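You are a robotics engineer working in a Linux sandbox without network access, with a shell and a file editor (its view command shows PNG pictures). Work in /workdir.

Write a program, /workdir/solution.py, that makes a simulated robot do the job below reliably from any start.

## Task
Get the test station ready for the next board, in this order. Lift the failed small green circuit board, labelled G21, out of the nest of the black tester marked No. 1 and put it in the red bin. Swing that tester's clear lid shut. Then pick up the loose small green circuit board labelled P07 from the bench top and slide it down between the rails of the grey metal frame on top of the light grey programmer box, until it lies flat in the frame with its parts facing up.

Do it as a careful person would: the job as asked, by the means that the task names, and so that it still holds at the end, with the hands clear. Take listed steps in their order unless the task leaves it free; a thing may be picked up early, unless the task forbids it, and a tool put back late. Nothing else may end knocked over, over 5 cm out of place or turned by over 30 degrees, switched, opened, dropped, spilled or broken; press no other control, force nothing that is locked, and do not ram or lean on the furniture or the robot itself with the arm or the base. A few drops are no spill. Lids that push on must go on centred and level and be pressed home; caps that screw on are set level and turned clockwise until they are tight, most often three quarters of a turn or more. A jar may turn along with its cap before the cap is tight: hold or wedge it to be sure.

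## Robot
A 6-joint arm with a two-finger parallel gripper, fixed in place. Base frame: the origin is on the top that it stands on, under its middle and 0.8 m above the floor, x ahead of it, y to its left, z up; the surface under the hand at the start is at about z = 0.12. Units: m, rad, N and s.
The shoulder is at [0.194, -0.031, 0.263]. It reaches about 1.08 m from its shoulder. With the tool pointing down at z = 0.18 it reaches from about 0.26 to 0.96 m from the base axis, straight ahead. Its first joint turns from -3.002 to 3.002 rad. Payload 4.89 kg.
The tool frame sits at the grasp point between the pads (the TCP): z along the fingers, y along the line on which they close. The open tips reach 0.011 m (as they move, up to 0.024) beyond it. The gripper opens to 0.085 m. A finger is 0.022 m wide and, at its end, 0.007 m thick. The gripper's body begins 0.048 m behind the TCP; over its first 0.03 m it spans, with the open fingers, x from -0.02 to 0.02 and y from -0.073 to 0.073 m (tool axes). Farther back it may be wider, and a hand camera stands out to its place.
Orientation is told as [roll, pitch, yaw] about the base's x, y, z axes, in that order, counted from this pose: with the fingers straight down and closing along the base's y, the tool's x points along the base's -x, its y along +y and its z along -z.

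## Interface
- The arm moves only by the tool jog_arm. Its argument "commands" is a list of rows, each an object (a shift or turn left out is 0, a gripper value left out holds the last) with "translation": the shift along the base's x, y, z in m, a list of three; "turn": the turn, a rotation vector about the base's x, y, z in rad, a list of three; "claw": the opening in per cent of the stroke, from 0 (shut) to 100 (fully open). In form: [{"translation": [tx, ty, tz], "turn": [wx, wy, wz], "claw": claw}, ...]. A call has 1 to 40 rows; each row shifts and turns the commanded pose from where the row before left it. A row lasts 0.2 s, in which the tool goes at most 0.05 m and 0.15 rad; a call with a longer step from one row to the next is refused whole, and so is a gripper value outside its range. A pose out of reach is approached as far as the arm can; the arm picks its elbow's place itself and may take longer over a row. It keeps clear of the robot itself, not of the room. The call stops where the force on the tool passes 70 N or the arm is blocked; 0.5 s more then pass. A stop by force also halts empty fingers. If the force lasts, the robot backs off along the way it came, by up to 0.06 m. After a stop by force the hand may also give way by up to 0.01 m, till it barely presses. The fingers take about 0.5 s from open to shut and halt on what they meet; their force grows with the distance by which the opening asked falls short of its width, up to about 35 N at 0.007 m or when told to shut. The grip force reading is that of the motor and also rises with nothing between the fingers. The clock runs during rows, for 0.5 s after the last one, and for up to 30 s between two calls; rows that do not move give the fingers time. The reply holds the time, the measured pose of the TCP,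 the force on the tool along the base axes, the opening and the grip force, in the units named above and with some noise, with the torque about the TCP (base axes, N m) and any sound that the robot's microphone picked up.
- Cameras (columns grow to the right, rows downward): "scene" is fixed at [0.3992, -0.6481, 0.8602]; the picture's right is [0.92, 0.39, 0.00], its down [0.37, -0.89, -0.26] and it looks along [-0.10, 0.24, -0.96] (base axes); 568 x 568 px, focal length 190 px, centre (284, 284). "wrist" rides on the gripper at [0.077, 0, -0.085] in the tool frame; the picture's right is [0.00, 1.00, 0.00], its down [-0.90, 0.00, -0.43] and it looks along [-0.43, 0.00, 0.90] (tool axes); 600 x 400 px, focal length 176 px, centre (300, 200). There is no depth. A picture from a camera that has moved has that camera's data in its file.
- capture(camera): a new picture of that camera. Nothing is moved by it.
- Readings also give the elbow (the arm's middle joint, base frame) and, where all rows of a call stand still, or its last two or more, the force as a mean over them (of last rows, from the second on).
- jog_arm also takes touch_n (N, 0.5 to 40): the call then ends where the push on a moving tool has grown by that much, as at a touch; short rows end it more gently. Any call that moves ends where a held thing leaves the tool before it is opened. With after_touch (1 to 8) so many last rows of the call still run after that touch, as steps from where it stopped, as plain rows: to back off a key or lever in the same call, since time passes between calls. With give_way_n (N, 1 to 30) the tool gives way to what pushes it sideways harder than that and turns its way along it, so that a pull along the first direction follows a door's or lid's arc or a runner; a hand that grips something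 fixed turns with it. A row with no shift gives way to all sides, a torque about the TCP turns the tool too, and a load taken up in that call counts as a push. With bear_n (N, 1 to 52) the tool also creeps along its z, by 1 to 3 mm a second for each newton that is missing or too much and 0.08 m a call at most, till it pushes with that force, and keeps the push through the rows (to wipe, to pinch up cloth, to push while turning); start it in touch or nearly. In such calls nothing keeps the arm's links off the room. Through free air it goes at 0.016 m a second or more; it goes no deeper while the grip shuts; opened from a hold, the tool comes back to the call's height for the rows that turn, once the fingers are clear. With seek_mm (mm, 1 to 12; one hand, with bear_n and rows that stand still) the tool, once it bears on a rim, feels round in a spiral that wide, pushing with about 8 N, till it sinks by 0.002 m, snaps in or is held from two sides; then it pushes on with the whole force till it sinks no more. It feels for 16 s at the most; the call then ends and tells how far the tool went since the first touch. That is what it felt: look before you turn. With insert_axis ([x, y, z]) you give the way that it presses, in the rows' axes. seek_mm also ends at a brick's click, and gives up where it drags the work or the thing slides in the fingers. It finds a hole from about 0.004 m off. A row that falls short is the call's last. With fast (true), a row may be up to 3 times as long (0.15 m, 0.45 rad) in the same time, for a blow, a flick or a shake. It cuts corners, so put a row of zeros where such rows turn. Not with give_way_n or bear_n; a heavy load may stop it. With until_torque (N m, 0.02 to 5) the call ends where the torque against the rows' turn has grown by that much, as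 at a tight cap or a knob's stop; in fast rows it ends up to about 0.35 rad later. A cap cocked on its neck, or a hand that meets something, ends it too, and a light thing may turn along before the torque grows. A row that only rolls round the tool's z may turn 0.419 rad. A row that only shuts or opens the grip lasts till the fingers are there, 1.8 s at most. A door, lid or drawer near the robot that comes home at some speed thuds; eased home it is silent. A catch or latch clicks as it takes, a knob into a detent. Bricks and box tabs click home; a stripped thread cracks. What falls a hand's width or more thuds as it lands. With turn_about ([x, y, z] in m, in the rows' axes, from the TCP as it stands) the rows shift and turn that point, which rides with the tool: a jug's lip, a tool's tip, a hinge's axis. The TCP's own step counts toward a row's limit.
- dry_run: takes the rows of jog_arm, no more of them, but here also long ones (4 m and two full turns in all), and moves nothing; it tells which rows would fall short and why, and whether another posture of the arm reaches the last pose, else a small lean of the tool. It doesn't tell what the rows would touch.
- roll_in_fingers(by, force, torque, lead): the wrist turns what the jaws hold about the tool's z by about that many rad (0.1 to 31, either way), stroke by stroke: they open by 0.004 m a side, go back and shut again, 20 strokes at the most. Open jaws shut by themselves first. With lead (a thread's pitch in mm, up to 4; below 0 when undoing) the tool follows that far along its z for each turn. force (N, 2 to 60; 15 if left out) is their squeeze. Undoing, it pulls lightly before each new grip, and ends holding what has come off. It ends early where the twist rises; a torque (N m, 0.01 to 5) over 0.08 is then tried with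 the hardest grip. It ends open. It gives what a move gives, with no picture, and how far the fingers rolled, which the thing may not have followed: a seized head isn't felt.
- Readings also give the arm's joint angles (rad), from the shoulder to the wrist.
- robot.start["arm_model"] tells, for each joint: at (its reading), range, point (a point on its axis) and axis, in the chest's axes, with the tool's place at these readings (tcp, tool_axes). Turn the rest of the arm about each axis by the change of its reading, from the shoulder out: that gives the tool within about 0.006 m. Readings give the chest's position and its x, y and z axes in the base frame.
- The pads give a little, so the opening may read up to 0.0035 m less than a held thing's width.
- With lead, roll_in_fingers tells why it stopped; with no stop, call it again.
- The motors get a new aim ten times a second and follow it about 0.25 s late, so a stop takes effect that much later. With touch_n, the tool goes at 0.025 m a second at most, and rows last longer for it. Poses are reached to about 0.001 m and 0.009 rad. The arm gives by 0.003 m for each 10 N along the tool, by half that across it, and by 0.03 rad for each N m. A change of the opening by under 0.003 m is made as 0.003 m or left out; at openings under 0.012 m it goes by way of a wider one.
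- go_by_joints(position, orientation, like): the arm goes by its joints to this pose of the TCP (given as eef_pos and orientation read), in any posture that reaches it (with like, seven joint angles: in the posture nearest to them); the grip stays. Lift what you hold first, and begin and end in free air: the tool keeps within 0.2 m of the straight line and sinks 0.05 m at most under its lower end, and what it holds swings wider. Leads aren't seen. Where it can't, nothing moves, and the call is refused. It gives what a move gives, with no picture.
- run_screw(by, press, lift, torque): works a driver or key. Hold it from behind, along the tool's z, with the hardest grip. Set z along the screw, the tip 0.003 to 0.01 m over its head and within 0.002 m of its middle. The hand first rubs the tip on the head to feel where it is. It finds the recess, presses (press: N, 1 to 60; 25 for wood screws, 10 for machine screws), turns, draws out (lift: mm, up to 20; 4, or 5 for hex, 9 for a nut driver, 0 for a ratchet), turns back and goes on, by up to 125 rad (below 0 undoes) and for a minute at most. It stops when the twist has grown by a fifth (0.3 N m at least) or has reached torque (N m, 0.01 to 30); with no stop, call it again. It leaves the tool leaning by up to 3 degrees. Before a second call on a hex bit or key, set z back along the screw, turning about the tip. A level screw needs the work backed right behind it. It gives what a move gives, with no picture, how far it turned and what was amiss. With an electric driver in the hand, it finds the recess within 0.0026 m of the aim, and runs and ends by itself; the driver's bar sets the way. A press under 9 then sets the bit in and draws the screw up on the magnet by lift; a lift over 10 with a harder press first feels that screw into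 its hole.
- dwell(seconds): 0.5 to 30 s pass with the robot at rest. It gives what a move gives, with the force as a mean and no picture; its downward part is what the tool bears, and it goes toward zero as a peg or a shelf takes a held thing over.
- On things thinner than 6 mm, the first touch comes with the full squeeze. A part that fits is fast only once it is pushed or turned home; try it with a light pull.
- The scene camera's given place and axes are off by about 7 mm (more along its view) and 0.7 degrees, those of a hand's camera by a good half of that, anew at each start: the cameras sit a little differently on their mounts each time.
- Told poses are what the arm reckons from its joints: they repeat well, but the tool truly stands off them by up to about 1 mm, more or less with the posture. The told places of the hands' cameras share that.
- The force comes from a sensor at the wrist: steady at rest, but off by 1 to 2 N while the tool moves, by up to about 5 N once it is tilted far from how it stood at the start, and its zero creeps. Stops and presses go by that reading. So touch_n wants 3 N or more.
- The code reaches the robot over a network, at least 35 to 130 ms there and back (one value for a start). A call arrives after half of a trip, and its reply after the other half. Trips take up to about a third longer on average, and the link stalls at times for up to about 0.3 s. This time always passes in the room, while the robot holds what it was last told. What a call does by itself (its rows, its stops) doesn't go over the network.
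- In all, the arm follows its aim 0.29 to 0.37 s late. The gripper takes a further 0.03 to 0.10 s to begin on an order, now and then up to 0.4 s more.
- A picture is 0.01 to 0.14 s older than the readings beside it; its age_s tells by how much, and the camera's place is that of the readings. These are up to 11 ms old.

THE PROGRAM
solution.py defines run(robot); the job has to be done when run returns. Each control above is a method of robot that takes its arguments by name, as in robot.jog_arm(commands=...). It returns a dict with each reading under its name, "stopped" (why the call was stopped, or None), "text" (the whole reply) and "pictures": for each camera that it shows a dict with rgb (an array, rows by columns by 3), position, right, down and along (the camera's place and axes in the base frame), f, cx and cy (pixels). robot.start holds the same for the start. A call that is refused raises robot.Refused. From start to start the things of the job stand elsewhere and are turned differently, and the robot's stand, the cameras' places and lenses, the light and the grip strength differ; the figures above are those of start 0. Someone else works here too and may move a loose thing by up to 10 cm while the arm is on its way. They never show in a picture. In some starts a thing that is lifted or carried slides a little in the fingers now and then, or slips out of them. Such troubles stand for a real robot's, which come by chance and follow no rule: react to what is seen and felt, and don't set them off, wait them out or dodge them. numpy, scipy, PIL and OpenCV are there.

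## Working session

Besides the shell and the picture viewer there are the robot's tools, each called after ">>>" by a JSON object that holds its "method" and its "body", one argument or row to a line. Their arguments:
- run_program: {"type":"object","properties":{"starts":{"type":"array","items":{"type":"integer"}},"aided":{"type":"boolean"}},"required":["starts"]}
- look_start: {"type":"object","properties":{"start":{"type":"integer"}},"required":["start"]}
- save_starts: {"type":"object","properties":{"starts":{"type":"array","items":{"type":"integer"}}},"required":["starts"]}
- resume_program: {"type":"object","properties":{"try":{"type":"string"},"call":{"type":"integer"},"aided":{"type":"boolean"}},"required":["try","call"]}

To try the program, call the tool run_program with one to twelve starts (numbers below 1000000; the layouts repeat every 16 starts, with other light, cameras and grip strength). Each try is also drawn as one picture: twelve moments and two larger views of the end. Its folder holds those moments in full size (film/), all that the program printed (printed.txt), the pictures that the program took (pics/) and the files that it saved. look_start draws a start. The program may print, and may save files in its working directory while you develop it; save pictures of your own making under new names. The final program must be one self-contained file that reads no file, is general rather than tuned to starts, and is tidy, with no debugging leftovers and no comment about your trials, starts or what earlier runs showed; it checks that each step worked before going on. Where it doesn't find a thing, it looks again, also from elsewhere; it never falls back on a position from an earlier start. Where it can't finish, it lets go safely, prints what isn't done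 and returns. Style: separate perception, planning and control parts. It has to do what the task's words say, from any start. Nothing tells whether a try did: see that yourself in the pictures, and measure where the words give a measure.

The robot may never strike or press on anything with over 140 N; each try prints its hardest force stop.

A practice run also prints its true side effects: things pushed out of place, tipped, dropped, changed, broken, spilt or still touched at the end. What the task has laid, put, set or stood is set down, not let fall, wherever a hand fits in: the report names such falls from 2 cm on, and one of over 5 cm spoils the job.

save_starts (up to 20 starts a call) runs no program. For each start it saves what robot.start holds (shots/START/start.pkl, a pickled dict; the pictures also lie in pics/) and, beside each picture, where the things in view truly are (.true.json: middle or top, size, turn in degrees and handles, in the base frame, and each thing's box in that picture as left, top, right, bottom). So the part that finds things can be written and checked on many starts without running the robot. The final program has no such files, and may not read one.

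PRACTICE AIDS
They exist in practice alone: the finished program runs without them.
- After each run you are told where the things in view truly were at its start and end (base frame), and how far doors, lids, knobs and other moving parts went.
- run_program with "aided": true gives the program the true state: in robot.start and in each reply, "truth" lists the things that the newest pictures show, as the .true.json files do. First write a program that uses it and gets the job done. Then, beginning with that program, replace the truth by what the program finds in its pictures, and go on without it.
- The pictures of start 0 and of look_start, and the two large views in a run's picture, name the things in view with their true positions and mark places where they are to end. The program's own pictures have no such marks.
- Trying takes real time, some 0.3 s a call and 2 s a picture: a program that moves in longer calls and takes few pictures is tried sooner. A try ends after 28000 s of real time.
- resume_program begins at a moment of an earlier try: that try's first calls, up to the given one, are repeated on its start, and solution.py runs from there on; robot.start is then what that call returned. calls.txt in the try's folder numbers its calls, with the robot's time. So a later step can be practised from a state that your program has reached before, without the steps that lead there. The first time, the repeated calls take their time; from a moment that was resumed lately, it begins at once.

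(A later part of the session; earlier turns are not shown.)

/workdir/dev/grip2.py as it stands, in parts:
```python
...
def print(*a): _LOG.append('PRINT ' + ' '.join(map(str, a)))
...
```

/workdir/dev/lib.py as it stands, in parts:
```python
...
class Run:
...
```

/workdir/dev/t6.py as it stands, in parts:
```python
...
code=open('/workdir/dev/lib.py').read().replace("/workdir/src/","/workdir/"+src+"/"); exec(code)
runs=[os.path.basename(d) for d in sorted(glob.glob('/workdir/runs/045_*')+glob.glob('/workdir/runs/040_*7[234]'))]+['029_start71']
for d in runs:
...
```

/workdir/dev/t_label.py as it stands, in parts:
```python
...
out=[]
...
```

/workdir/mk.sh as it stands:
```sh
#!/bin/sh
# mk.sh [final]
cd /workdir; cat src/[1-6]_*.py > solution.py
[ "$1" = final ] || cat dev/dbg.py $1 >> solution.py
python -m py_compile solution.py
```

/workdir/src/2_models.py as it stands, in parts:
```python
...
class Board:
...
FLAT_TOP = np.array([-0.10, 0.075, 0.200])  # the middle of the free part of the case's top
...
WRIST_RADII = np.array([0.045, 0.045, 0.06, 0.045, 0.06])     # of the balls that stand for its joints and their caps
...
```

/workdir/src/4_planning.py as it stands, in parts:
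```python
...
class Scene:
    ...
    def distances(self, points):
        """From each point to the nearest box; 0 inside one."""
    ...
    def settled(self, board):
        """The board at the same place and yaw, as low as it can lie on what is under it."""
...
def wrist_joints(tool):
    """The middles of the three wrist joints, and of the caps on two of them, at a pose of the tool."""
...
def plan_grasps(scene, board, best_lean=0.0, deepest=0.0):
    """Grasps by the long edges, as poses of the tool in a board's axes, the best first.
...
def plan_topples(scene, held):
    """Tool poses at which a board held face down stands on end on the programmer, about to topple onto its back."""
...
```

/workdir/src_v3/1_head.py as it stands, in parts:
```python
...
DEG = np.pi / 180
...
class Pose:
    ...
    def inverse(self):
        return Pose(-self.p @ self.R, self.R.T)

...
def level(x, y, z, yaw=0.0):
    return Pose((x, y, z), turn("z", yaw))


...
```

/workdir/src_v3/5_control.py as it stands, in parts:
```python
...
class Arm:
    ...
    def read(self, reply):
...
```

```bash
cd /workdir && cat src/6_*.py; cat dev/t5.py
```

```text
# ---------------------------------------------------------------------------------------------------------------------
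# The job
# ---------------------------------------------------------------------------------------------------------------------

FAILED, NEXT = "G21", "P07"
ATTEMPTS = 5
ROUNDS = 12     # of finding, fetching and putting, for each board
STATION_VIEWS = [(0.27, -0.50), (0.15, -0.50), (0.38, -0.35), (0.45, -0.10)]
BENCH_VIEWS = [(0.46, -0.04), (0.46, 0.14), (0.44, -0.22), (0.56, 0.0), (0.36, 0.0)]
BENCH_PLACES = [(0.42, -0.16), (0.42, 0.0), (0.42, 0.16), (0.56, -0.12), (0.56, 0.08), (0.28, 0.10), (0.28, -0.08)]
PROGRAMMER_PLACES = [(-0.06, 0.05, 0), (0.11, 0.22, 0), (-0.04, 0.26, 0), (0.17, 0.02, 0)]
TESTER_PLACES = [(0, 0, 0), (0, 0.13, 0), (-0.13, 0.08, 0)]
CALIBRATION_VIEWS = [(0.05, 0.09, 0.30, 0), (0.01, 0, 0.26, 0), (-0.06, 0.02, 0.28, -179), (0, -0.02, 0.30, -90)]
TESTER_VIEWS = [(0, -0.02, 0.33, -90), (0.02, 0, 0.35, 0), (0, 0.02, 0.40, -90)]     # x, y, z and degrees of yaw
TESTER_FROM_PROGRAMMER = level(-0.137, -0.266, 0)
FOR_THE_BIN, FOR_THE_FRAME, FOR_TURNING = (0, 0.006), (0, 0), (-36 * DEG, 0)    # lean and depth of grasps
CLEAR_OF_NEST = (0.01, 0.11, 0.17)     # where a board is lifted off the tester, in its axes


class Job:
    def __init__(self, robot):
        self.arm = Arm(robot)
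        self.scene = Scene()
        self.mount = told_mount(self.arm.picture(), self.arm.pose)
        self.boards = {}    # where each was last

    # Moving and looking

    def body(self):
        return body_points(max(self.arm.opening, OPEN_FOR_BOARD), self.arm.held)

    def route(self, goal, then=()):
        """A way to the goal that the arm can follow and go on from through further poses; None if there is none."""
        routes = plan_routes(self.scene, self.arm.pose, goal, self.body())
        return next((route for route in routes if self.arm.reaches([*route, *then])), None)

    def follow(self, route):
        self.arm.move(route, GENTLE * 2 if self.arm.held else FAST)

    def travel(self, goal):
        route = self.route(goal)
        if route:
            self.follow(route)
        return bool(route)

    def look(self):
        return View(self.arm.picture(), self.arm.pose, self.mount)

    def views_from(self, poses):
        return (self.look() for pose in poses if self.travel(pose))

    def views_of(self, target, rise, skip=0):
        """Pictures from above a target, with the tool turned as it is (unless that is skipped) and then other ways."""
        yaws = self.arm.pose.yaw + np.array([0, -90, 90, 180][skip:]) * DEG
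        poses = [viewpoint(target, max(target[2] + rise, 0.26), yaw) for yaw in yaws]
        return self.views_from(pose for pose in poses
                               if not crowding(pose) and self.scene.clearance(pose, self.body()) > 0.02)

    def back_off(self):
        """Get the hand up and away from whatever it is at."""
        arm = self.arm
        if not arm.held and arm.opening < OPEN_FOR_BOARD - 0.012:
            arm.guide([arm.pose, arm.pose.raised(0.004)])
            arm.set_fingers(arm.opening + 0.012)
        arm.guide([arm.pose, arm.pose.raised(0.05)])

    # Finding the things

    def survey(self):
        if polar(self.arm.pose.p)[0] > WORKING_RADIUS:
            for path in islice(filter(self.arm.reaches, plan_draw_in(self.arm.pose)), 1):
                self.arm.move(path)
        self.find_programmer()
        self.find_bin()
        self.find_tester()

    def find_programmer(self):
        """Find the programmer, and calibrate the wrist camera on its screws."""
        for view in self.views_from(tool_pose((x, y, 0.45)) for x, y in STATION_VIEWS):
            likeness, guess = search(view, PROGRAMMER, level(*view.camera.p[:2], 0), 0.25)
            if likeness < 0.62:
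                continue
            self.scene.programmer = guess
            poses = [guess @ tool_pose(place, yaw * DEG) for *place, yaw in CALIBRATION_VIEWS]
            sightings = [seen for close in self.views_from(poses) if (seen := sight_programmer(close, guess))]
            if len(sightings) >= 3:
                self.mount, self.scene.programmer = calibrate(sightings, self.mount, guess)
                return
            self.scene.programmer = None
        raise Trouble("the programmer was not found")

    def find_tester(self):
        guess = self.scene.programmer @ TESTER_FROM_PROGRAMMER
        for view in self.views_from(guess @ tool_pose(place, yaw * DEG) for *place, yaw in TESTER_VIEWS):
            _, pose = search(view, TESTER, guess, 0.06, span=12 * DEG, step=2 * DEG)
            seen = sight(view, TESTER, pose, ON_A_TOP, least=4)
            if seen:
                self.scene.tester = seen.pose
                self.boards[FAILED] = Board(seen.pose @ NEST)
                return
        raise Trouble("tester No. 1 was not found")

    def find_bin(self):
        for view in self.views_from(tool_pose((x, y, 0.40)) for x, y in BENCH_VIEWS):
            rough = find_bin(view)
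            if rough:
                self.scene.bin = rough
                for close in self.views_of(rough.p, 0.34):
                    self.scene.bin = find_bin(close) or rough
                    break
                return
        raise Trouble("the red bin was not found")

    def note_bin(self, view, rows=HAND_FROM_ROW):
        """Check the bin's place in a picture; tells whether it has been moved."""
        known = self.scene.bin
        self.scene.bin = find_bin(view, rows, known)
        return not self.scene.bin.near(known, 0.008, 4 * DEG)

    def name_of(self, view, board):
        """Which board this is, by its label or else by where it lies; None if neither tells."""
        label = read_label(view, board.pose, (FAILED, NEXT)) if board.face_up else None
        unmoved = (name for name, known in self.boards.items()
                   if known.face_up == board.face_up and known.pose.near(board.pose, 0.02, 20 * DEG))
        return label or next(unmoved, FAILED if self.scene.in_bin(board.pose.p) else None)

    def board_in(self, view, name):
        """The named board in a picture, or None."""
        known = [self.boards[name]] if name in self.boards and view.shows(self.boards[name].pose.p) else []
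        for guess in chain(known, spot_boards(view, self.scene.height_at)):
            board = sight_board(view, guess, self.scene.settled)
            if board and self.name_of(view, board) in (name, None):
                return board
        return None

    def search_views(self, near):
        """Pictures from here, from all sides above a place, and then of the bench and station, working outward."""
        def on_top(place):
            return np.array([*place[:2], scene.height_at(place)])

        scene = self.scene
        yield self.look()
        yield from self.views_of(on_top(near), 0.10)
        places = [*BENCH_PLACES, *scene.programmer.apply(PROGRAMMER_PLACES), *scene.tester.apply(TESTER_PLACES)]
        places.sort(key=lambda place: np.linalg.norm(place[:2] - near[:2]))
        for rise, skip in ((0.10, 0), (0.20, 1), (0.10, 2)):
            for place in places:
                yield from islice(self.views_of(on_top(place), rise, skip), 1)

    def find_board(self, name):
        near = self.boards[name].pose.p if name in self.boards else self.arm.pose.p
        for view in self.search_views(near):
            board = self.board_in(view, name)
            if board:
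                self.boards[name] = board
                return board
        raise Lost(f"board {name} was not found")

    def note_held(self, name):
        """Measure how a board with its parts up sits in the fingers; returns the picture and whether that worked."""
        view = self.look()
        board = self.boards[name].face_up and sight_held_board(view, self.arm.pose @ self.arm.held)
        if board:
            self.arm.held = self.arm.pose.inverse() @ board
        return view, bool(board)

    # Handling boards

    def approach(self, name, holds, opening):
        """Go over a board for the first of the holds (the tool in its axes) that is in reach; None if none is."""
        pose = self.boards[name].pose
        for hold in islice(holds, 12):
            route = self.route((pose @ hold).raised(0.06),
                               then=[pose @ level(0, 0, 0, spare) @ hold for spare in (-5 * DEG, 5 * DEG)])
            if route:
                break
        else:
            return None
        self.arm.set_fingers(opening)
        self.follow(route[:-1] if self.arm.pose.p[2] > route[-1].p[2] + 0.1 else route)
        if pose.p[2] < 0.05 and self.note_bin(self.look()):
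            if self.scene.clearance((pose @ hold).raised(0.015), body_points(opening)) < 0.004:
                raise Trouble("the bin is in the way")
        return hold

    def come_down(self, name, hold, confirmed):
        """Come down to just over a hold, sighting the board on the way; tells whether it lies as was planned for.

        A board whose place is confirmed may be hidden from here."""
        planned = self.boards[name]
        for height in (0.06, 0.02):
            self.arm.move([(self.boards[name].pose @ hold).raised(height)], GENTLE)
            view = self.look()
            board = sight_board(view, self.boards[name], self.scene.settled)
            if not board and (confirmed or (not planned.face_up and height < 0.06)):
                continue
            if not board:
                raise Miss(f"board {name} is not where it was seen")
            found = self.name_of(view, board) or name
            del self.boards[name]
            self.boards[found] = board
            if found != name:
                raise Trouble(f"this is board {found}")
            if not board.pose.near(planned.pose, 0.004, 4 * DEG):
                return False
        return True

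    def pick(self, name, confirmed):
        """Take a board by its long edges and lift it clear; tells whether there was room for that."""
        arm = self.arm
        lean, deepest = FOR_THE_BIN if name == FAILED else FOR_THE_FRAME if self.boards[name].face_up else FOR_TURNING
        for _ in range(3):
            grasp = self.approach(name, plan_grasps(self.scene, self.boards[name], lean, deepest), OPEN_FOR_BOARD)
            if not grasp:
                return False
            if self.come_down(name, grasp, confirmed):
                break
        board = self.boards[name].pose
        aside = board.R[:, 0] * grasp.apply((0, 0, tip_reach(BOARD_WIDTH)))[0]
        astride = (board @ grasp).shifted(-aside)
        closing = tip_reach(BOARD_WIDTH) - tip_reach(OPEN_FOR_BOARD)
        arm.move([astride.raised(0.02)], GENTLE)
        short = arm.feel(astride.raised(-closing - 0.003)) - 0.003
        arm.guide([arm.pose, arm.pose.shifted(aside).raised(closing + 0.0004)])
        if short < BOARD_THICKNESS - 0.001:
            arm.set_fingers(SHUT_ON_BOARD)
        if not arm.grips(BOARD_WIDTH):
            raise Miss(f"the fingers did not get hold of board {name}")
        arm.held = arm.pose.inverse() @ board.shifted(aside)
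        arm.move(plan_lift(self.scene, arm.pose, arm.held), 2 * CREEP)
        self.note_held(name)
        return True

    def slide(self, name, goals):
        """Press the shut fingertips lightly on a board and slide it to the first of the goals that allows it."""
        arm, board = self.arm, self.boards[name]
        for goal in goals:
            touch = self.approach(name, plan_touches(self.scene, board.pose, goal), 0)
            if touch:
                break
        else:
            raise Trouble(f"there is no room to get at board {name}")
        arm.move([(board.pose @ touch).raised(0.02)], GENTLE)
        arm.feel((board.pose @ touch).raised(-0.01))
        arm.drag((goal.p - board.pose.p) * (1, 1, 0))
        arm.guide([arm.pose, arm.pose.raised(0.06)])
        self.boards[name] = board.at(goal)

    def set_down(self, name, tool, gap=0.015):
        """Lower the held board to a pose of the tool, or till it touches within a gap above that, and let go."""
        arm = self.arm
        if arm.feel(tool, 2 * CREEP, force=4) > gap:
            raise Trouble("something was touched on the way down")
        self.boards[name] = self.scene.settled(self.boards[name].at(arm.pose @ arm.held))
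        arm.let_go(OPEN_FOR_BOARD)

    def carry_over_programmer(self, axes):
        """Take the held board low over the programmer's flat top, so that it is never over the gaps beside it."""
        over = Pose(self.scene.programmer.apply(FLAT_TOP + (0.04, 0, 0)), axes)
        if not self.travel(self.scene.lowest_clear(over, self.body(), 0.025)):
            raise Trouble("there is no way over the programmer")

    def turn_low(self, axes):
        """Turn the tool where it is, as low as there is room for."""
        self.travel(self.scene.lowest_clear(Pose(self.arm.pose.p, axes), self.body(), 0.02))

    def put_in_bin(self):
        arm, scene = self.arm, self.scene
        if scene.tester.local(arm.pose.p)[1] < 0.2:
            self.travel(scene.lowest_clear(Pose(scene.tester.apply(CLEAR_OF_NEST), arm.pose.R), self.body(), 0.015))
            self.carry_over_programmer(arm.pose.R)
        for _ in range(ATTEMPTS):
            planned_for = arm.held
            for place in islice(plan_bin_poses(scene, arm.held), 25):
                tool = scene.bin @ place
                route = self.route(tool.raised(BIN_HEIGHT + 0.03), then=[tool])
                if route:
                    break
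            else:
                raise Trouble("the hand does not get into the bin")
            self.follow(route)
            view, _ = self.note_held(FAILED)
            board_from_row = view.project((arm.pose @ arm.held).apply(BOARD_CORNERS))[:, 1].min()
            bin_moved = self.note_bin(view, int(min(board_from_row - 4, HAND_FROM_ROW)))
            if not bin_moved and arm.held.near(planned_for, 0.004, 5 * DEG):
                break
        arm.move([scene.lowest_clear(tool.raised(0.025), self.body(), 0.012)], GENTLE)
        self.set_down(FAILED, tool)
        arm.move([arm.pose.raised(BIN_HEIGHT + 0.03)], GENTLE)
        self.note_bin(self.look())

    def turn_over(self):
        """Stand the face-down board on end on the programmer and let it topple onto its back, if the grasp allows."""
        arm = self.arm
        self.carry_over_programmer(arm.pose.R)
        for tool in plan_topples(self.scene, arm.held)[:12]:
            away = (tool @ Pose((0, 0, -0.07))).raised(0.02)
            route = self.route(tool.raised(0.03), then=[tool, away])
            if route:
                self.follow(route)
                self.set_down(NEXT, tool.raised(-0.015), gap=0.03)
                self.boards[NEXT] = Board(self.scene.programmer @ Pose(FLAT_TOP))
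                arm.move([away], GENTLE)
                return
        self.lay_on_programmer()

    def lay_on_programmer(self):
        """Lay the held board on the programmer's flat top, where there is room to take it anew."""
        arm = self.arm
        for yaw in (arm.pose @ arm.held).yaw + np.array([0, 90, -90, 180]) * DEG:
            tool = self.scene.programmer @ level(*FLAT_TOP, yaw) @ arm.held.inverse()
            if self.travel(tool.raised(0.03)):
                self.set_down(NEXT, tool.raised(-0.005))
                arm.move([arm.pose.raised(0.06)], GENTLE)
                return
        raise Trouble("there is no way to lay the board down")

    def put_in_frame(self):
        arm, scene = self.arm, self.scene

        def over_seat(height):
            """The tool with the board level over the frame and the fingertips at a height over the rails."""
            tool = scene.programmer @ SEAT @ arm.held.inverse()
            return tool.raised(RAIL_TOP + height - tool.apply(hand_points(BOARD_WIDTH))[:, 2].min())

        if not self.boards[NEXT].face_up:
            return self.turn_over()
        if arm.pose.p[2] < RAIL_TOP:
            self.turn_low(over_seat(0).R)
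            self.carry_over_programmer(over_seat(0).R)
        if not self.travel(over_seat(0.025)):
            raise Trouble("there is no way to the frame")
        for _ in range(ATTEMPTS):
            self.note_held(NEXT)
            arm.move([over_seat(0.006)], 2 * CREEP)
            short = arm.feel(over_seat(-0.002))
            _, seen = self.note_held(NEXT)
            off = (scene.programmer @ SEAT).inverse() @ arm.pose @ arm.held
            lined_up = np.hypot(*off.p[:2]) < 0.0008 and abs(off.yaw) < 0.7 * DEG and off.tilt < 4 * DEG
            if seen and lined_up and short < 0.005:
                break
            arm.move([arm.pose.raised(0.008)], 2 * CREEP)
        else:
            return self.lay_on_programmer()
        self.boards[NEXT] = Board(scene.programmer @ SEAT)
        arm.let_go(BOARD_WIDTH + 0.007)
        arm.move([arm.pose.raised(0.05)], GENTLE)

    def fetch(self, name, misses):
        """Take a board, or else slide it into the frame on whose rails it lies, or to where it can be taken."""
        board, seat = self.boards[name], self.scene.programmer @ SEAT
        if name == NEXT and board.face_up and board.pose.near(seat, 0.02, 12 * DEG):
            self.slide(name, [seat])
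        elif misses > 1 or not self.pick(name, confirmed=misses > 0):
            self.slide(name, islice(plan_slide_goals(self.scene, board), 5))

    def deliver(self, name, put, arrived):
        """Fetch a board and put it away, until it is seen to have arrived."""
        misses, broken_off, fell = 0, False, False
        for _ in range(ROUNDS):
            try:
                if broken_off:
                    broken_off = False
                    self.back_off()
                if not self.arm.held:
                    if arrived(self.find_board(name)):
                        if fell:
                            print(f"{name}: it fell into its place and was not set down")
                        return
                    fell = False
                    self.fetch(name, misses)
                    misses = 0
                if self.arm.held:
                    put()
            except Lost:
                raise
            except Trouble as trouble:
                print(f"{name}: {trouble}")
                misses, broken_off = (misses + isinstance(trouble, Miss)) % 3, True
                if isinstance(trouble, Slip):
                    fell = True
                    self.boards[name] = self.scene.settled(self.boards[name].at(trouble.pose))
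        raise Trouble(f"board {name} could not be put away")

    # The three steps

    def reject_failed_board(self):
        self.deliver(FAILED, self.put_in_bin, lambda board: self.scene.in_bin(board.pose.p))

    def take_handle(self, lid_angle):
        arm, tool = self.arm, handle_pose(self.scene, lid_angle)
        before = tool @ Pose((0, 0, -0.08))
        arm.set_fingers(0.024)
        if not self.travel(before):
            raise Trouble("the lid's handle is out of reach")
        if arm.feel(tool, 2 * CREEP, force=5) < 0.004:
            arm.set_fingers(0)
            if arm.grips(HANDLE_THICKNESS):
                return True
        self.leave_handle()
        return False

    def leave_handle(self):
        self.arm.set_fingers(0.026)
        self.arm.move([self.arm.pose @ Pose((0, 0, -0.08))], GENTLE)

    def swing_and_latch(self, lid_angle):
        """Lead the lid down by its handle and press it home; tells whether the catch has taken."""
        arm, scene = self.arm, self.scene
        arm.guide([handle_pose(scene, angle) for angle in np.linspace(lid_angle, 3 * DEG, 32)])
        clicks = arm.clicks
        for angle in np.arange(3, -7, -0.75) * DEG:
            arm.guide([handle_pose(scene, angle), handle_pose(scene, angle - 0.75 * DEG)])
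            if arm.clicks > clicks or arm.force[2] > 48:
                break
        home = arm.pose.p[2] < handle_pose(scene, 0.7 * DEG).p[2]
        arm.guide([arm.pose, arm.pose.raised(0.8 * GIVE * max(arm.force[2], 0))])
        return arm.clicks > clicks or home

    def shut_lid(self):
        for lid_angle in (LID_OPEN, LID_OPEN, 3 * DEG, LID_OPEN, 3 * DEG):
            if self.take_handle(lid_angle):
                try:
                    self.scene.lid_shut = self.swing_and_latch(lid_angle)
                except Trouble as trouble:
                    print(f"lid: {trouble}")
                self.leave_handle()
                if self.scene.lid_shut:
                    return
        raise Trouble("the lid did not latch")

    def seated(self, board):
        off = (self.scene.programmer @ SEAT).inverse() @ board.pose
        return (board.face_up and abs(off.p[:2]).max() < 0.003 and abs(off.p[2]) < 0.002
                and abs(off.yaw) < 4 * DEG and off.tilt < 4 * DEG)

    def load_programmer(self):
        self.travel(tool_pose((*BENCH_VIEWS[2], 0.32)))
        self.deliver(NEXT, self.put_in_frame, self.seated)

    def finish(self):
        """Set down whatever is still held and take the hand clear."""
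        arm = self.arm
        if arm.held:
            board = arm.pose @ arm.held
            arm.feel(arm.pose.raised(self.scene.height_at(board.p) - board.p[2] - 0.003), 2 * CREEP)
            arm.let_go(OPEN_FOR_BOARD)
        arm.move([arm.pose.at_height(max(arm.pose.p[2], 0.38))])


def run(robot):
    job = Job(robot)
    to_do = [(job.survey, "find the station"), (job.reject_failed_board, f"put board {FAILED} in the red bin"),
             (job.shut_lid, "shut the tester's lid"), (job.load_programmer, f"put board {NEXT} in the programmer")]
    try:
        while to_do:
            to_do[0][0]()
            to_do.pop(0)
        print("The job is done.")
    except (Trouble, robot.Refused) as trouble:
        print(f"Stopped: {trouble}. Not done: {'; '.join(words for _, words in to_do)}.")
    try:
        job.finish()
    except (Trouble, robot.Refused) as trouble:
        print(f"The hand could not be taken clear: {trouble}.")
import sys
src=sys.argv[1]
code=open('/workdir/dev/lib.py').read().replace("/workdir/src/","/workdir/"+src+"/"); exec(code)
from multiprocessing import Pool
def one(a):
    d,x,y,yaw=a; sc=SC[d]; sc.lid_shut=True
    b=Board(sc.programmer@level(x,y,0,yaw*DEG))
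    if sc.distances(b.pose.apply(BOARD_CORNERS)+(0,0,0.001)).min()<0.003: return '#'
    g=next(plan_grasps(sc,b),None)
    if not g: return 's' if next(iter(plan_slide_goals(sc,b)),None) else 'X'
    return str(int(round((180-g.tilt/DEG)/6)))
SC={d:Run(d).scene for d in ('045_start79','045_start76','045_start86')}
with Pool(8) as p:
  for d in SC:
    print(d, SC[d].programmer.p)
    xs=np.arange(0.02,0.32,0.03)
    for y in np.arange(0.40,0.19,-0.03):
        r=p.map(one,[(d,x,y,yaw) for x in xs for yaw in (0,45,90,135)])
        print(f'{y:.2f}',' '.join(''.join(r[i:i+4]) for i in range(0,len(r),4)))
```

```bash
cd /workdir && cat dev/lib.py dev/dbg.py; grep -n -B6 -A12 blocked runs/045_start79/log.txt | cut -c1-330 | head -70
```

```text
import sys,pickle,time,json,glob,re
exec(''.join(open(f).read() for f in sorted(glob.glob('/workdir/src/[1-6]_*.py'))))
np.set_printoptions(precision=4,suppress=True,linewidth=200)
def sp(P): return P and f'<{P.p} yaw {P.yaw/DEG:.1f} tilt {P.tilt/DEG:.1f}>'
def loadpic(f):
    if f.endswith('.pkl'): return pickle.load(open(f,'rb'))
    d=json.load(open(f.replace('.png','.json'))); d['rgb']=cv2.imread(f)[:,:,::-1].copy(); return d
def tile(ims,cols,name='a'):
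    h=max(i.shape[0] for i in ims); w=max(i.shape[1] for i in ims); rows=(len(ims)+cols-1)//cols
    C=np.zeros((rows*h,cols*w,3),np.uint8)
    for k,i in enumerate(ims): C[k//cols*h:k//cols*h+i.shape[0],k%cols*w:k%cols*w+i.shape[1]]=np.clip(i,0,255)[...,::-1] if i.ndim==3 else i[...,None]
    cv2.imwrite('/workdir/view/'+name+'.png',C)
def toolof(p): return Pose(p['eef'],Rotation.from_euler('xyz',p['ori']).as_matrix()@TOOL_DOWN)
class Run:
    def __init__(s,d):
        s.d=f'/workdir/runs/{d}/'; s.data=pickle.load(open(s.d+'data.pkl','rb')); P=lambda k:s.data[k] and Pose(*s.data[k])
        s.mount=P('mount'); s.scene=Scene(P('programmer'),P('tester'),P('bin')); s.ids=list(s.data['pics'])
        s.files=dict(zip(s.ids,[f for f in sorted(glob.glob(s.d+'pics/*_wrist.png')) if '/000_' not in f]))
    def view(s,n):
        p=dict(s.data['pics'][n]); p['rgb']=cv2.imread(s.files[n])[:,:,::-1].copy(); v=View(p,toolof(p),s.mount); v.truth=p['truth']; return v


# ==== development wrapper ====
import functools as _ft, time as _time, sys as _sys
_LOG = []; _PICS = {}; _JOB = []
import pickle as _pk
def _sp(v):
    if isinstance(v, Pose): return '<%.4f %.4f %.4f yaw %.1f tilt %.1f>' % (*v.p, v.yaw / DEG, v.tilt / DEG)
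    if isinstance(v, Sighting): return 'S%d%s' % (len(v.points), _sp(v.pose))
    if isinstance(v, View): return 'view'
    if isinstance(v, Board): return ('F' if v.face_up else 'B') + _sp(v.pose)
    if isinstance(v, np.ndarray): return np.array2string(v, precision=4, suppress_small=True) if v.size < 10 else 'arr'
    if isinstance(v, (float, np.floating)): return '%.4f' % v
    if isinstance(v, (list, tuple)): return '[' + ', '.join(_sp(x) for x in v[-2:]) + ']' + (str(len(v)) if len(v) > 2 else '')
    return str(v)[:40] if not callable(v) and not isinstance(v, (Job, Arm, Scene, Drawing)) else '.'
def _trace(owner, name):
    f = owner[name] if isinstance(owner, dict) else getattr(owner, name)
    @_ft.wraps(f)
    def g(*a, **k):
        try: r = f(*a, **k)
        except Trouble as e:
            _LOG.append(f'{name} RAISED {e}'); raise
        _LOG.append(f'{name}({", ".join(_sp(x) for x in a if _sp(x) not in (".", "view"))}) -> {_sp(r)}'); return r
    if isinstance(owner, dict): owner[name] = g
    else: setattr(owner, name, g)
for _n in ('calibrate', 'sight_programmer', 'sight_board', 'sight_held_board', 'find_bin', 'read_label'): _trace(globals(), _n)
for _n in ('find_tester', 'pick', 'put_in_bin', 'put_in_frame', 'take_handle', 'swing_and_latch', 'seated', 'find_board', 'slide', 'turn_over'): _trace(Job, _n)
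_trace(Arm, 'feel')
class _Spy:
    def __init__(s, r): s._r = r; s.start = r.start; s.Refused = r.Refused; s.n = 0; s.pics = 0; s.last = r.start
    def __getattr__(s, name):
        f = getattr(s._r, name)
        def g(**k):
            rep = f(**k); s.n += 1
            if name == 'capture': _PICS[s.n] = dict(rep['pictures'][k['camera']], eef=s.last['eef_pos'], ori=s.last['orientation'], truth=rep.get('truth'))
            if 'eef_pos' in rep: s.last = rep
            if name == 'dry_run':
                if 'would fall short' in rep['text']: _LOG.append(f'  #{s.n} dry n={len(k["commands"])} ' + rep['text'].replace('\n', ' ')[:110])
            elif name == 'capture':
                s.pics += 1
                _LOG.append(f'  #{s.n} pic ' + ' '.join('%s %s %s %s' % (t['name'][:1], t['centre'], t.get('yaw'), t.get('tilt') or '') for t in rep.get('truth') or [] if t['name'] in ('circuit board', 'reject bin') and t['centre'][2] < 0.41))
            else:
                _LOG.append(f'  #{s.n} t={rep["time"]:.1f} n={len(k.get("commands", []))} {rep["eef_pos"]} {[round(x / DEG) for x in rep["orientation"]]} F{rep["force"]} op {rep["opening"]} ' + (rep['stopped'] or '')[:150] + ' '.join(l for l in rep['text'].split('\n') if 'heard' in l))
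            return rep
        return g
_init = Job.__init__
def _keep(s, r): _JOB.append(s); _init(s, r)
Job.__init__ = _keep
_run, _print = run, print
def print(*a):
    _LOG.append('PRINT ' + ' '.join(map(str, a))); _print(*a)
def run(robot):
    try: _run(_Spy(robot))
    finally:
        open('log.txt', 'w').write('\n'.join(_LOG) + '\n')
        if not _JOB: return
        j = _JOB[0]; pr = lambda P: P and (P.p, P.R)
        for p in _PICS.values(): p.pop('rgb')
        _pk.dump(dict(pics=_PICS, mount=pr(j.mount), programmer=pr(j.scene.programmer), tester=pr(j.scene.tester), bin=pr(j.scene.bin)), open('data.pkl', 'wb'))
116-read_label(<0.5147 -0.2453 0.0000 yaw 177.2 tilt 0.0>, [G21, P07]) -> P07
117-  #86 t=119.0 n=3 [0.5152, -0.2284, 0.0393] [0, 0, -93] F[0.3, 0.2, 0.3] op 0.0672 
118-  #87 pic 
119-sight_board(F<0.5147 -0.2453 0.0000 yaw 177.2 tilt 0.0>) -> F<0.5144 -0.2447 0.0000 yaw 177.3 tilt 0.0>
120-read_label(<0.5144 -0.2447 0.0000 yaw 177.3 tilt 0.0>, [G21, P07]) -> P07
121-  #88 t=120.2 n=1 [0.5156, -0.2299, 0.0408] [0, 0, -93] F[0.2, 1.2, 0.3] op 0.0672 
122:  #89 t=123.4 n=9 [0.5184, -0.2268, 0.0337] [1, 0, -92] F[0.6, 0.2, -0.3] op 0.0672 stopped in row 9: the arm was blocked (forearm on something outside); the commanded pose is now the measured one
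123-feel(<0.5151 -0.2287 0.0142 yaw -92.7 tilt 180.0>) -> 0.0198
124-  #90 t=124.2 n=1 [0.5186, -0.227, 0.0365] [1, 0, -92] F[0.3, 0.0, -0.1] op 0.0672 
125-pick RAISED the fingers did not get hold of board P07
126-PRINT P07: the fingers did not get hold of board P07
127-  #91 t=125.5 n=3 [0.5182, -0.2268, 0.0866] [1, 0, -92] F[-0.1, 0.4, -0.4] op 0.0672 
128-  #92 pic 
129-sight_board(F<0.5144 -0.2447 0.0000 yaw 177.3 tilt 0.0>) -> F<0.5144 -0.2452 0.0000 yaw 177.3 tilt 0.0>
130-read_label(<0.5144 -0.2452 0.0000 yaw 177.3 tilt 0.0>, [G21, P07]) -> P07
131-find_board(P07) -> F<0.5144 -0.2452 0.0000 yaw 177.3 tilt 0.0>
132-seated(F<0.5144 -0.2452 0.0000 yaw 177.3 tilt 0.0>) -> False
133-  #94 t=127.2 n=1 [0.5183, -0.2269, 0.0864] [1, 0, -92] F[0.0, 0.4, -0.5] op 0.0 
134-  #95 t=131.9 n=20 [0.5153, -0.2357, 0.0909] [0, 0, 45] F[0.6, 0.4, 0.1] op 0.0 
```

```bash
cd /workdir && cat > dev/t7.py <<'E'
import sys,os
exec(open('/workdir/dev/lib.py').read())
R0=WRIST_RADII.copy()
d='045_start75'
sc=Run(d).scene; sc.lid_shut=True
bb=sc.settled(Board(sc.programmer@level(0.15,0.3,0,0.5),False))
WRIST_RADII[:]=[0.045,0.045,0.045,0,0]
gg=next(plan_grasps(sc,bb,-36*DEG,0),None)
print('old lean',180-gg.tilt/DEG, np.round(sc.distances(wrist_joints(bb.pose@gg)),3), np.round(wrist_joints(bb.pose@gg),3))
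for t in plan_topples(sc,gg.inverse()): print(np.round(sc.distances(wrist_joints(t)),3), np.round(wrist_joints(t)[:,2],3), round(180-t.tilt/DEG))
E
python dev/t7.py
```

```text
old lean 12.000000000000028 [0.16  0.164 0.099 0.163 0.089] [[ 0.435 -0.274  0.258]
 [ 0.375 -0.197  0.279]
 [ 0.275 -0.275  0.279]
 [ 0.357 -0.174  0.285]
 [ 0.251 -0.294  0.279]]
```

```bash
cd /workdir && cat > dev/t7.py <<'E'
import sys,os
src=sys.argv[1]
code=open('/workdir/dev/lib.py').read().replace("/workdir/src/","/workdir/"+src+"/"); exec(code)
from multiprocessing import Pool
runs=[os.path.basename(d) for d in sorted(glob.glob('/workdir/runs/045_*'))]
def one(d):
    sc=Run(d).scene; sc.lid_shut=True; out=[]
    for place in (FLAT_TOP,(0.15,0.3,0),(0.1,0.42,0)):
      for yaw in range(0,360,45):
        bb=sc.settled(Board(sc.programmer@level(*place,yaw*DEG),False))
        gg=next(plan_grasps(sc,bb,-36*DEG,0),None)
        tp=plan_topples(sc,gg.inverse()) if gg else None
        out.append(f'{round(180-gg.tilt/DEG)}:{len(tp)}' if gg else '-')
      out.append('|')
    return d[4:]+' '+' '.join(out)
with Pool(4) as p: print('\n'.join(p.map(one,runs)))
E
python dev/t7.py src; python dev/t7.py src_v3
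```

```text
start75 36:22 36:21 36:22 36:21 30:16 36:22 36:22 36:22 | 12:0 36:22 36:22 36:22 24:0 36:24 36:24 36:24 | - 24:0 - - - 18:0 - - |
start76 36:22 36:21 36:22 36:21 36:24 36:24 36:22 36:22 | 12:0 - 12:0 30:13 24:0 12:0 6:0 12:0 | 36:22 12:0 12:0 6:0 36:24 18:0 18:0 24:0 |
start77 36:22 36:20 36:22 36:20 36:24 36:24 36:22 36:22 | 12:0 36:22 36:22 36:22 24:0 36:24 36:24 36:24 | 36:16 36:24 - - 36:24 - - - |
start78 36:22 36:21 36:22 36:21 36:24 36:24 36:22 36:22 | 12:0 36:22 36:22 30:13 24:0 36:24 36:24 36:24 | 36:22 - 24:21 24:0 - - 0:0 6:0 |
start79 36:22 36:20 36:22 36:20 36:24 36:24 36:22 36:22 | 36:24 36:22 36:22 18:0 36:22 36:24 36:24 36:0 | 36:22 36:22 12:0 24:0 36:22 36:24 18:0 18:0 |
start80 36:22 36:20 36:22 36:20 36:24 36:24 36:22 36:22 | 12:0 36:22 36:24 18:0 24:0 36:24 30:16 12:0 | 36:22 36:22 36:22 36:22 36:22 36:24 36:24 36:24 |
start81 36:22 36:21 36:22 36:21 36:24 36:22 36:22 36:22 | 12:0 36:22 24:1 30:13 24:0 36:24 36:24 12:0 | 36:22 - 18:16 36:24 36:24 24:19 0:0 36:22 |
start82 36:22 36:20 36:22 36:20 36:24 36:24 36:22 36:22 | 36:24 36:22 36:22 36:22 30:16 36:24 36:24 36:24 | 36:20 36:16 36:23 - - 36:24 - - |
start83 36:22 36:21 36:22 36:21 36:22 36:22 36:22 36:22 | 30:17 36:22 36:22 36:22 30:16 36:24 36:22 36:24 | 36:22 36:22 36:24 - - 36:24 - - |
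start84 36:22 36:21 36:22 36:21 36:24 36:24 36:22 36:22 | 30:17 36:22 36:22 36:22 30:1 36:24 36:24 36:24 | 36:22 36:22 - 36:24 36:24 36:24 - 0:0 |
start85 36:22 36:21 36:22 36:21 36:24 36:24 36:22 36:22 | 36:24 36:22 36:22 36:22 36:22 36:24 36:24 36:24 | 36:22 36:22 36:22 0:0 36:24 36:24 36:24 6:0 |
start86 36:22 36:21 36:22 36:21 30:16 36:22 36:22 36:22 | 12:0 36:22 30:17 30:13 24:0 36:24 24:14 12:0 | 36:22 - 36:24 36:24 36:24 - 6:0 36:22 |
start75 36:22 36:22 36:22 36:22 30:17 36:22 36:22 36:22 | 24:15 36:22 36:22 36:22 30:13 36:24 36:24 36:24 | - 18:0 - - - 6:0 - - |
start76 36:22 36:22 36:22 36:22 36:24 36:24 36:22 36:22 | 24:15 - 12:0 30:13 30:24 12:0 6:0 12:0 | 36:22 12:0 12:0 6:0 36:24 18:0 18:0 24:0 |
start77 36:22 36:22 36:22 36:22 36:24 36:24 36:22 36:22 | 24:14 36:22 36:22 36:22 30:13 36:24 36:24 36:24 | 36:22 36:24 - - 36:24 - - - |
start78 36:22 36:22 36:22 36:22 36:24 36:24 36:22 36:22 | 24:15 36:22 36:22 30:13 30:13 36:24 36:24 36:24 | 36:22 - 24:22 24:0 - - 0:0 6:0 |
start79 36:22 36:22 36:22 36:22 36:24 36:24 36:22 36:22 | 36:24 36:22 36:22 30:13 36:22 36:24 36:24 36:0 | 36:22 36:22 12:0 24:0 36:22 36:24 18:0 18:0 |
start80 36:22 36:22 36:22 36:22 36:24 36:24 36:22 36:22 | 24:14 36:22 36:24 30:13 30:13 36:24 30:17 12:0 | 36:22 36:22 36:22 36:22 36:22 36:24 36:24 36:24 |
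start81 36:22 36:22 36:22 36:22 36:24 36:22 36:22 36:22 | 24:15 36:22 24:1 30:13 30:13 36:24 36:24 12:0 | 36:22 - 18:17 36:24 36:24 24:19 0:0 36:22 |
start82 36:22 36:22 36:22 36:22 36:24 36:24 36:22 36:22 | 36:24 36:22 36:22 36:22 30:17 36:24 36:24 36:24 | 36:22 36:22 36:24 - - 36:24 - - |
start83 36:22 36:22 36:22 36:22 36:22 36:22 36:22 36:22 | 36:24 36:22 36:22 36:22 36:22 36:24 36:22 36:24 | 36:22 36:22 36:24 - - 36:24 - - |
start84 36:22 36:22 36:22 36:22 36:24 36:24 36:22 36:22 | 36:24 36:22 36:22 36:22 30:1 36:24 36:24 36:24 | 36:22 36:22 - 36:24 36:24 36:24 - 0:0 |
start85 36:22 36:22 36:22 36:22 36:24 36:24 36:22 36:22 | 36:24 36:22 36:22 36:22 36:22 36:24 36:24 36:24 | 36:22 36:22 36:22 0:0 36:24 36:24 36:24 12:0 |
start86 36:22 36:22 36:22 36:22 30:17 36:22 36:22 36:22 | 24:15 36:22 30:17 30:13 30:13 36:24 36:24 12:0 | 36:22 - 36:24 36:24 36:24 - 6:0 36:22 |
```

```bash
cd /workdir && ./mk.sh && rm -rf src_v4 && cp -r src src_v4 && wc -l solution.py
```

```text
1471 solution.py
```

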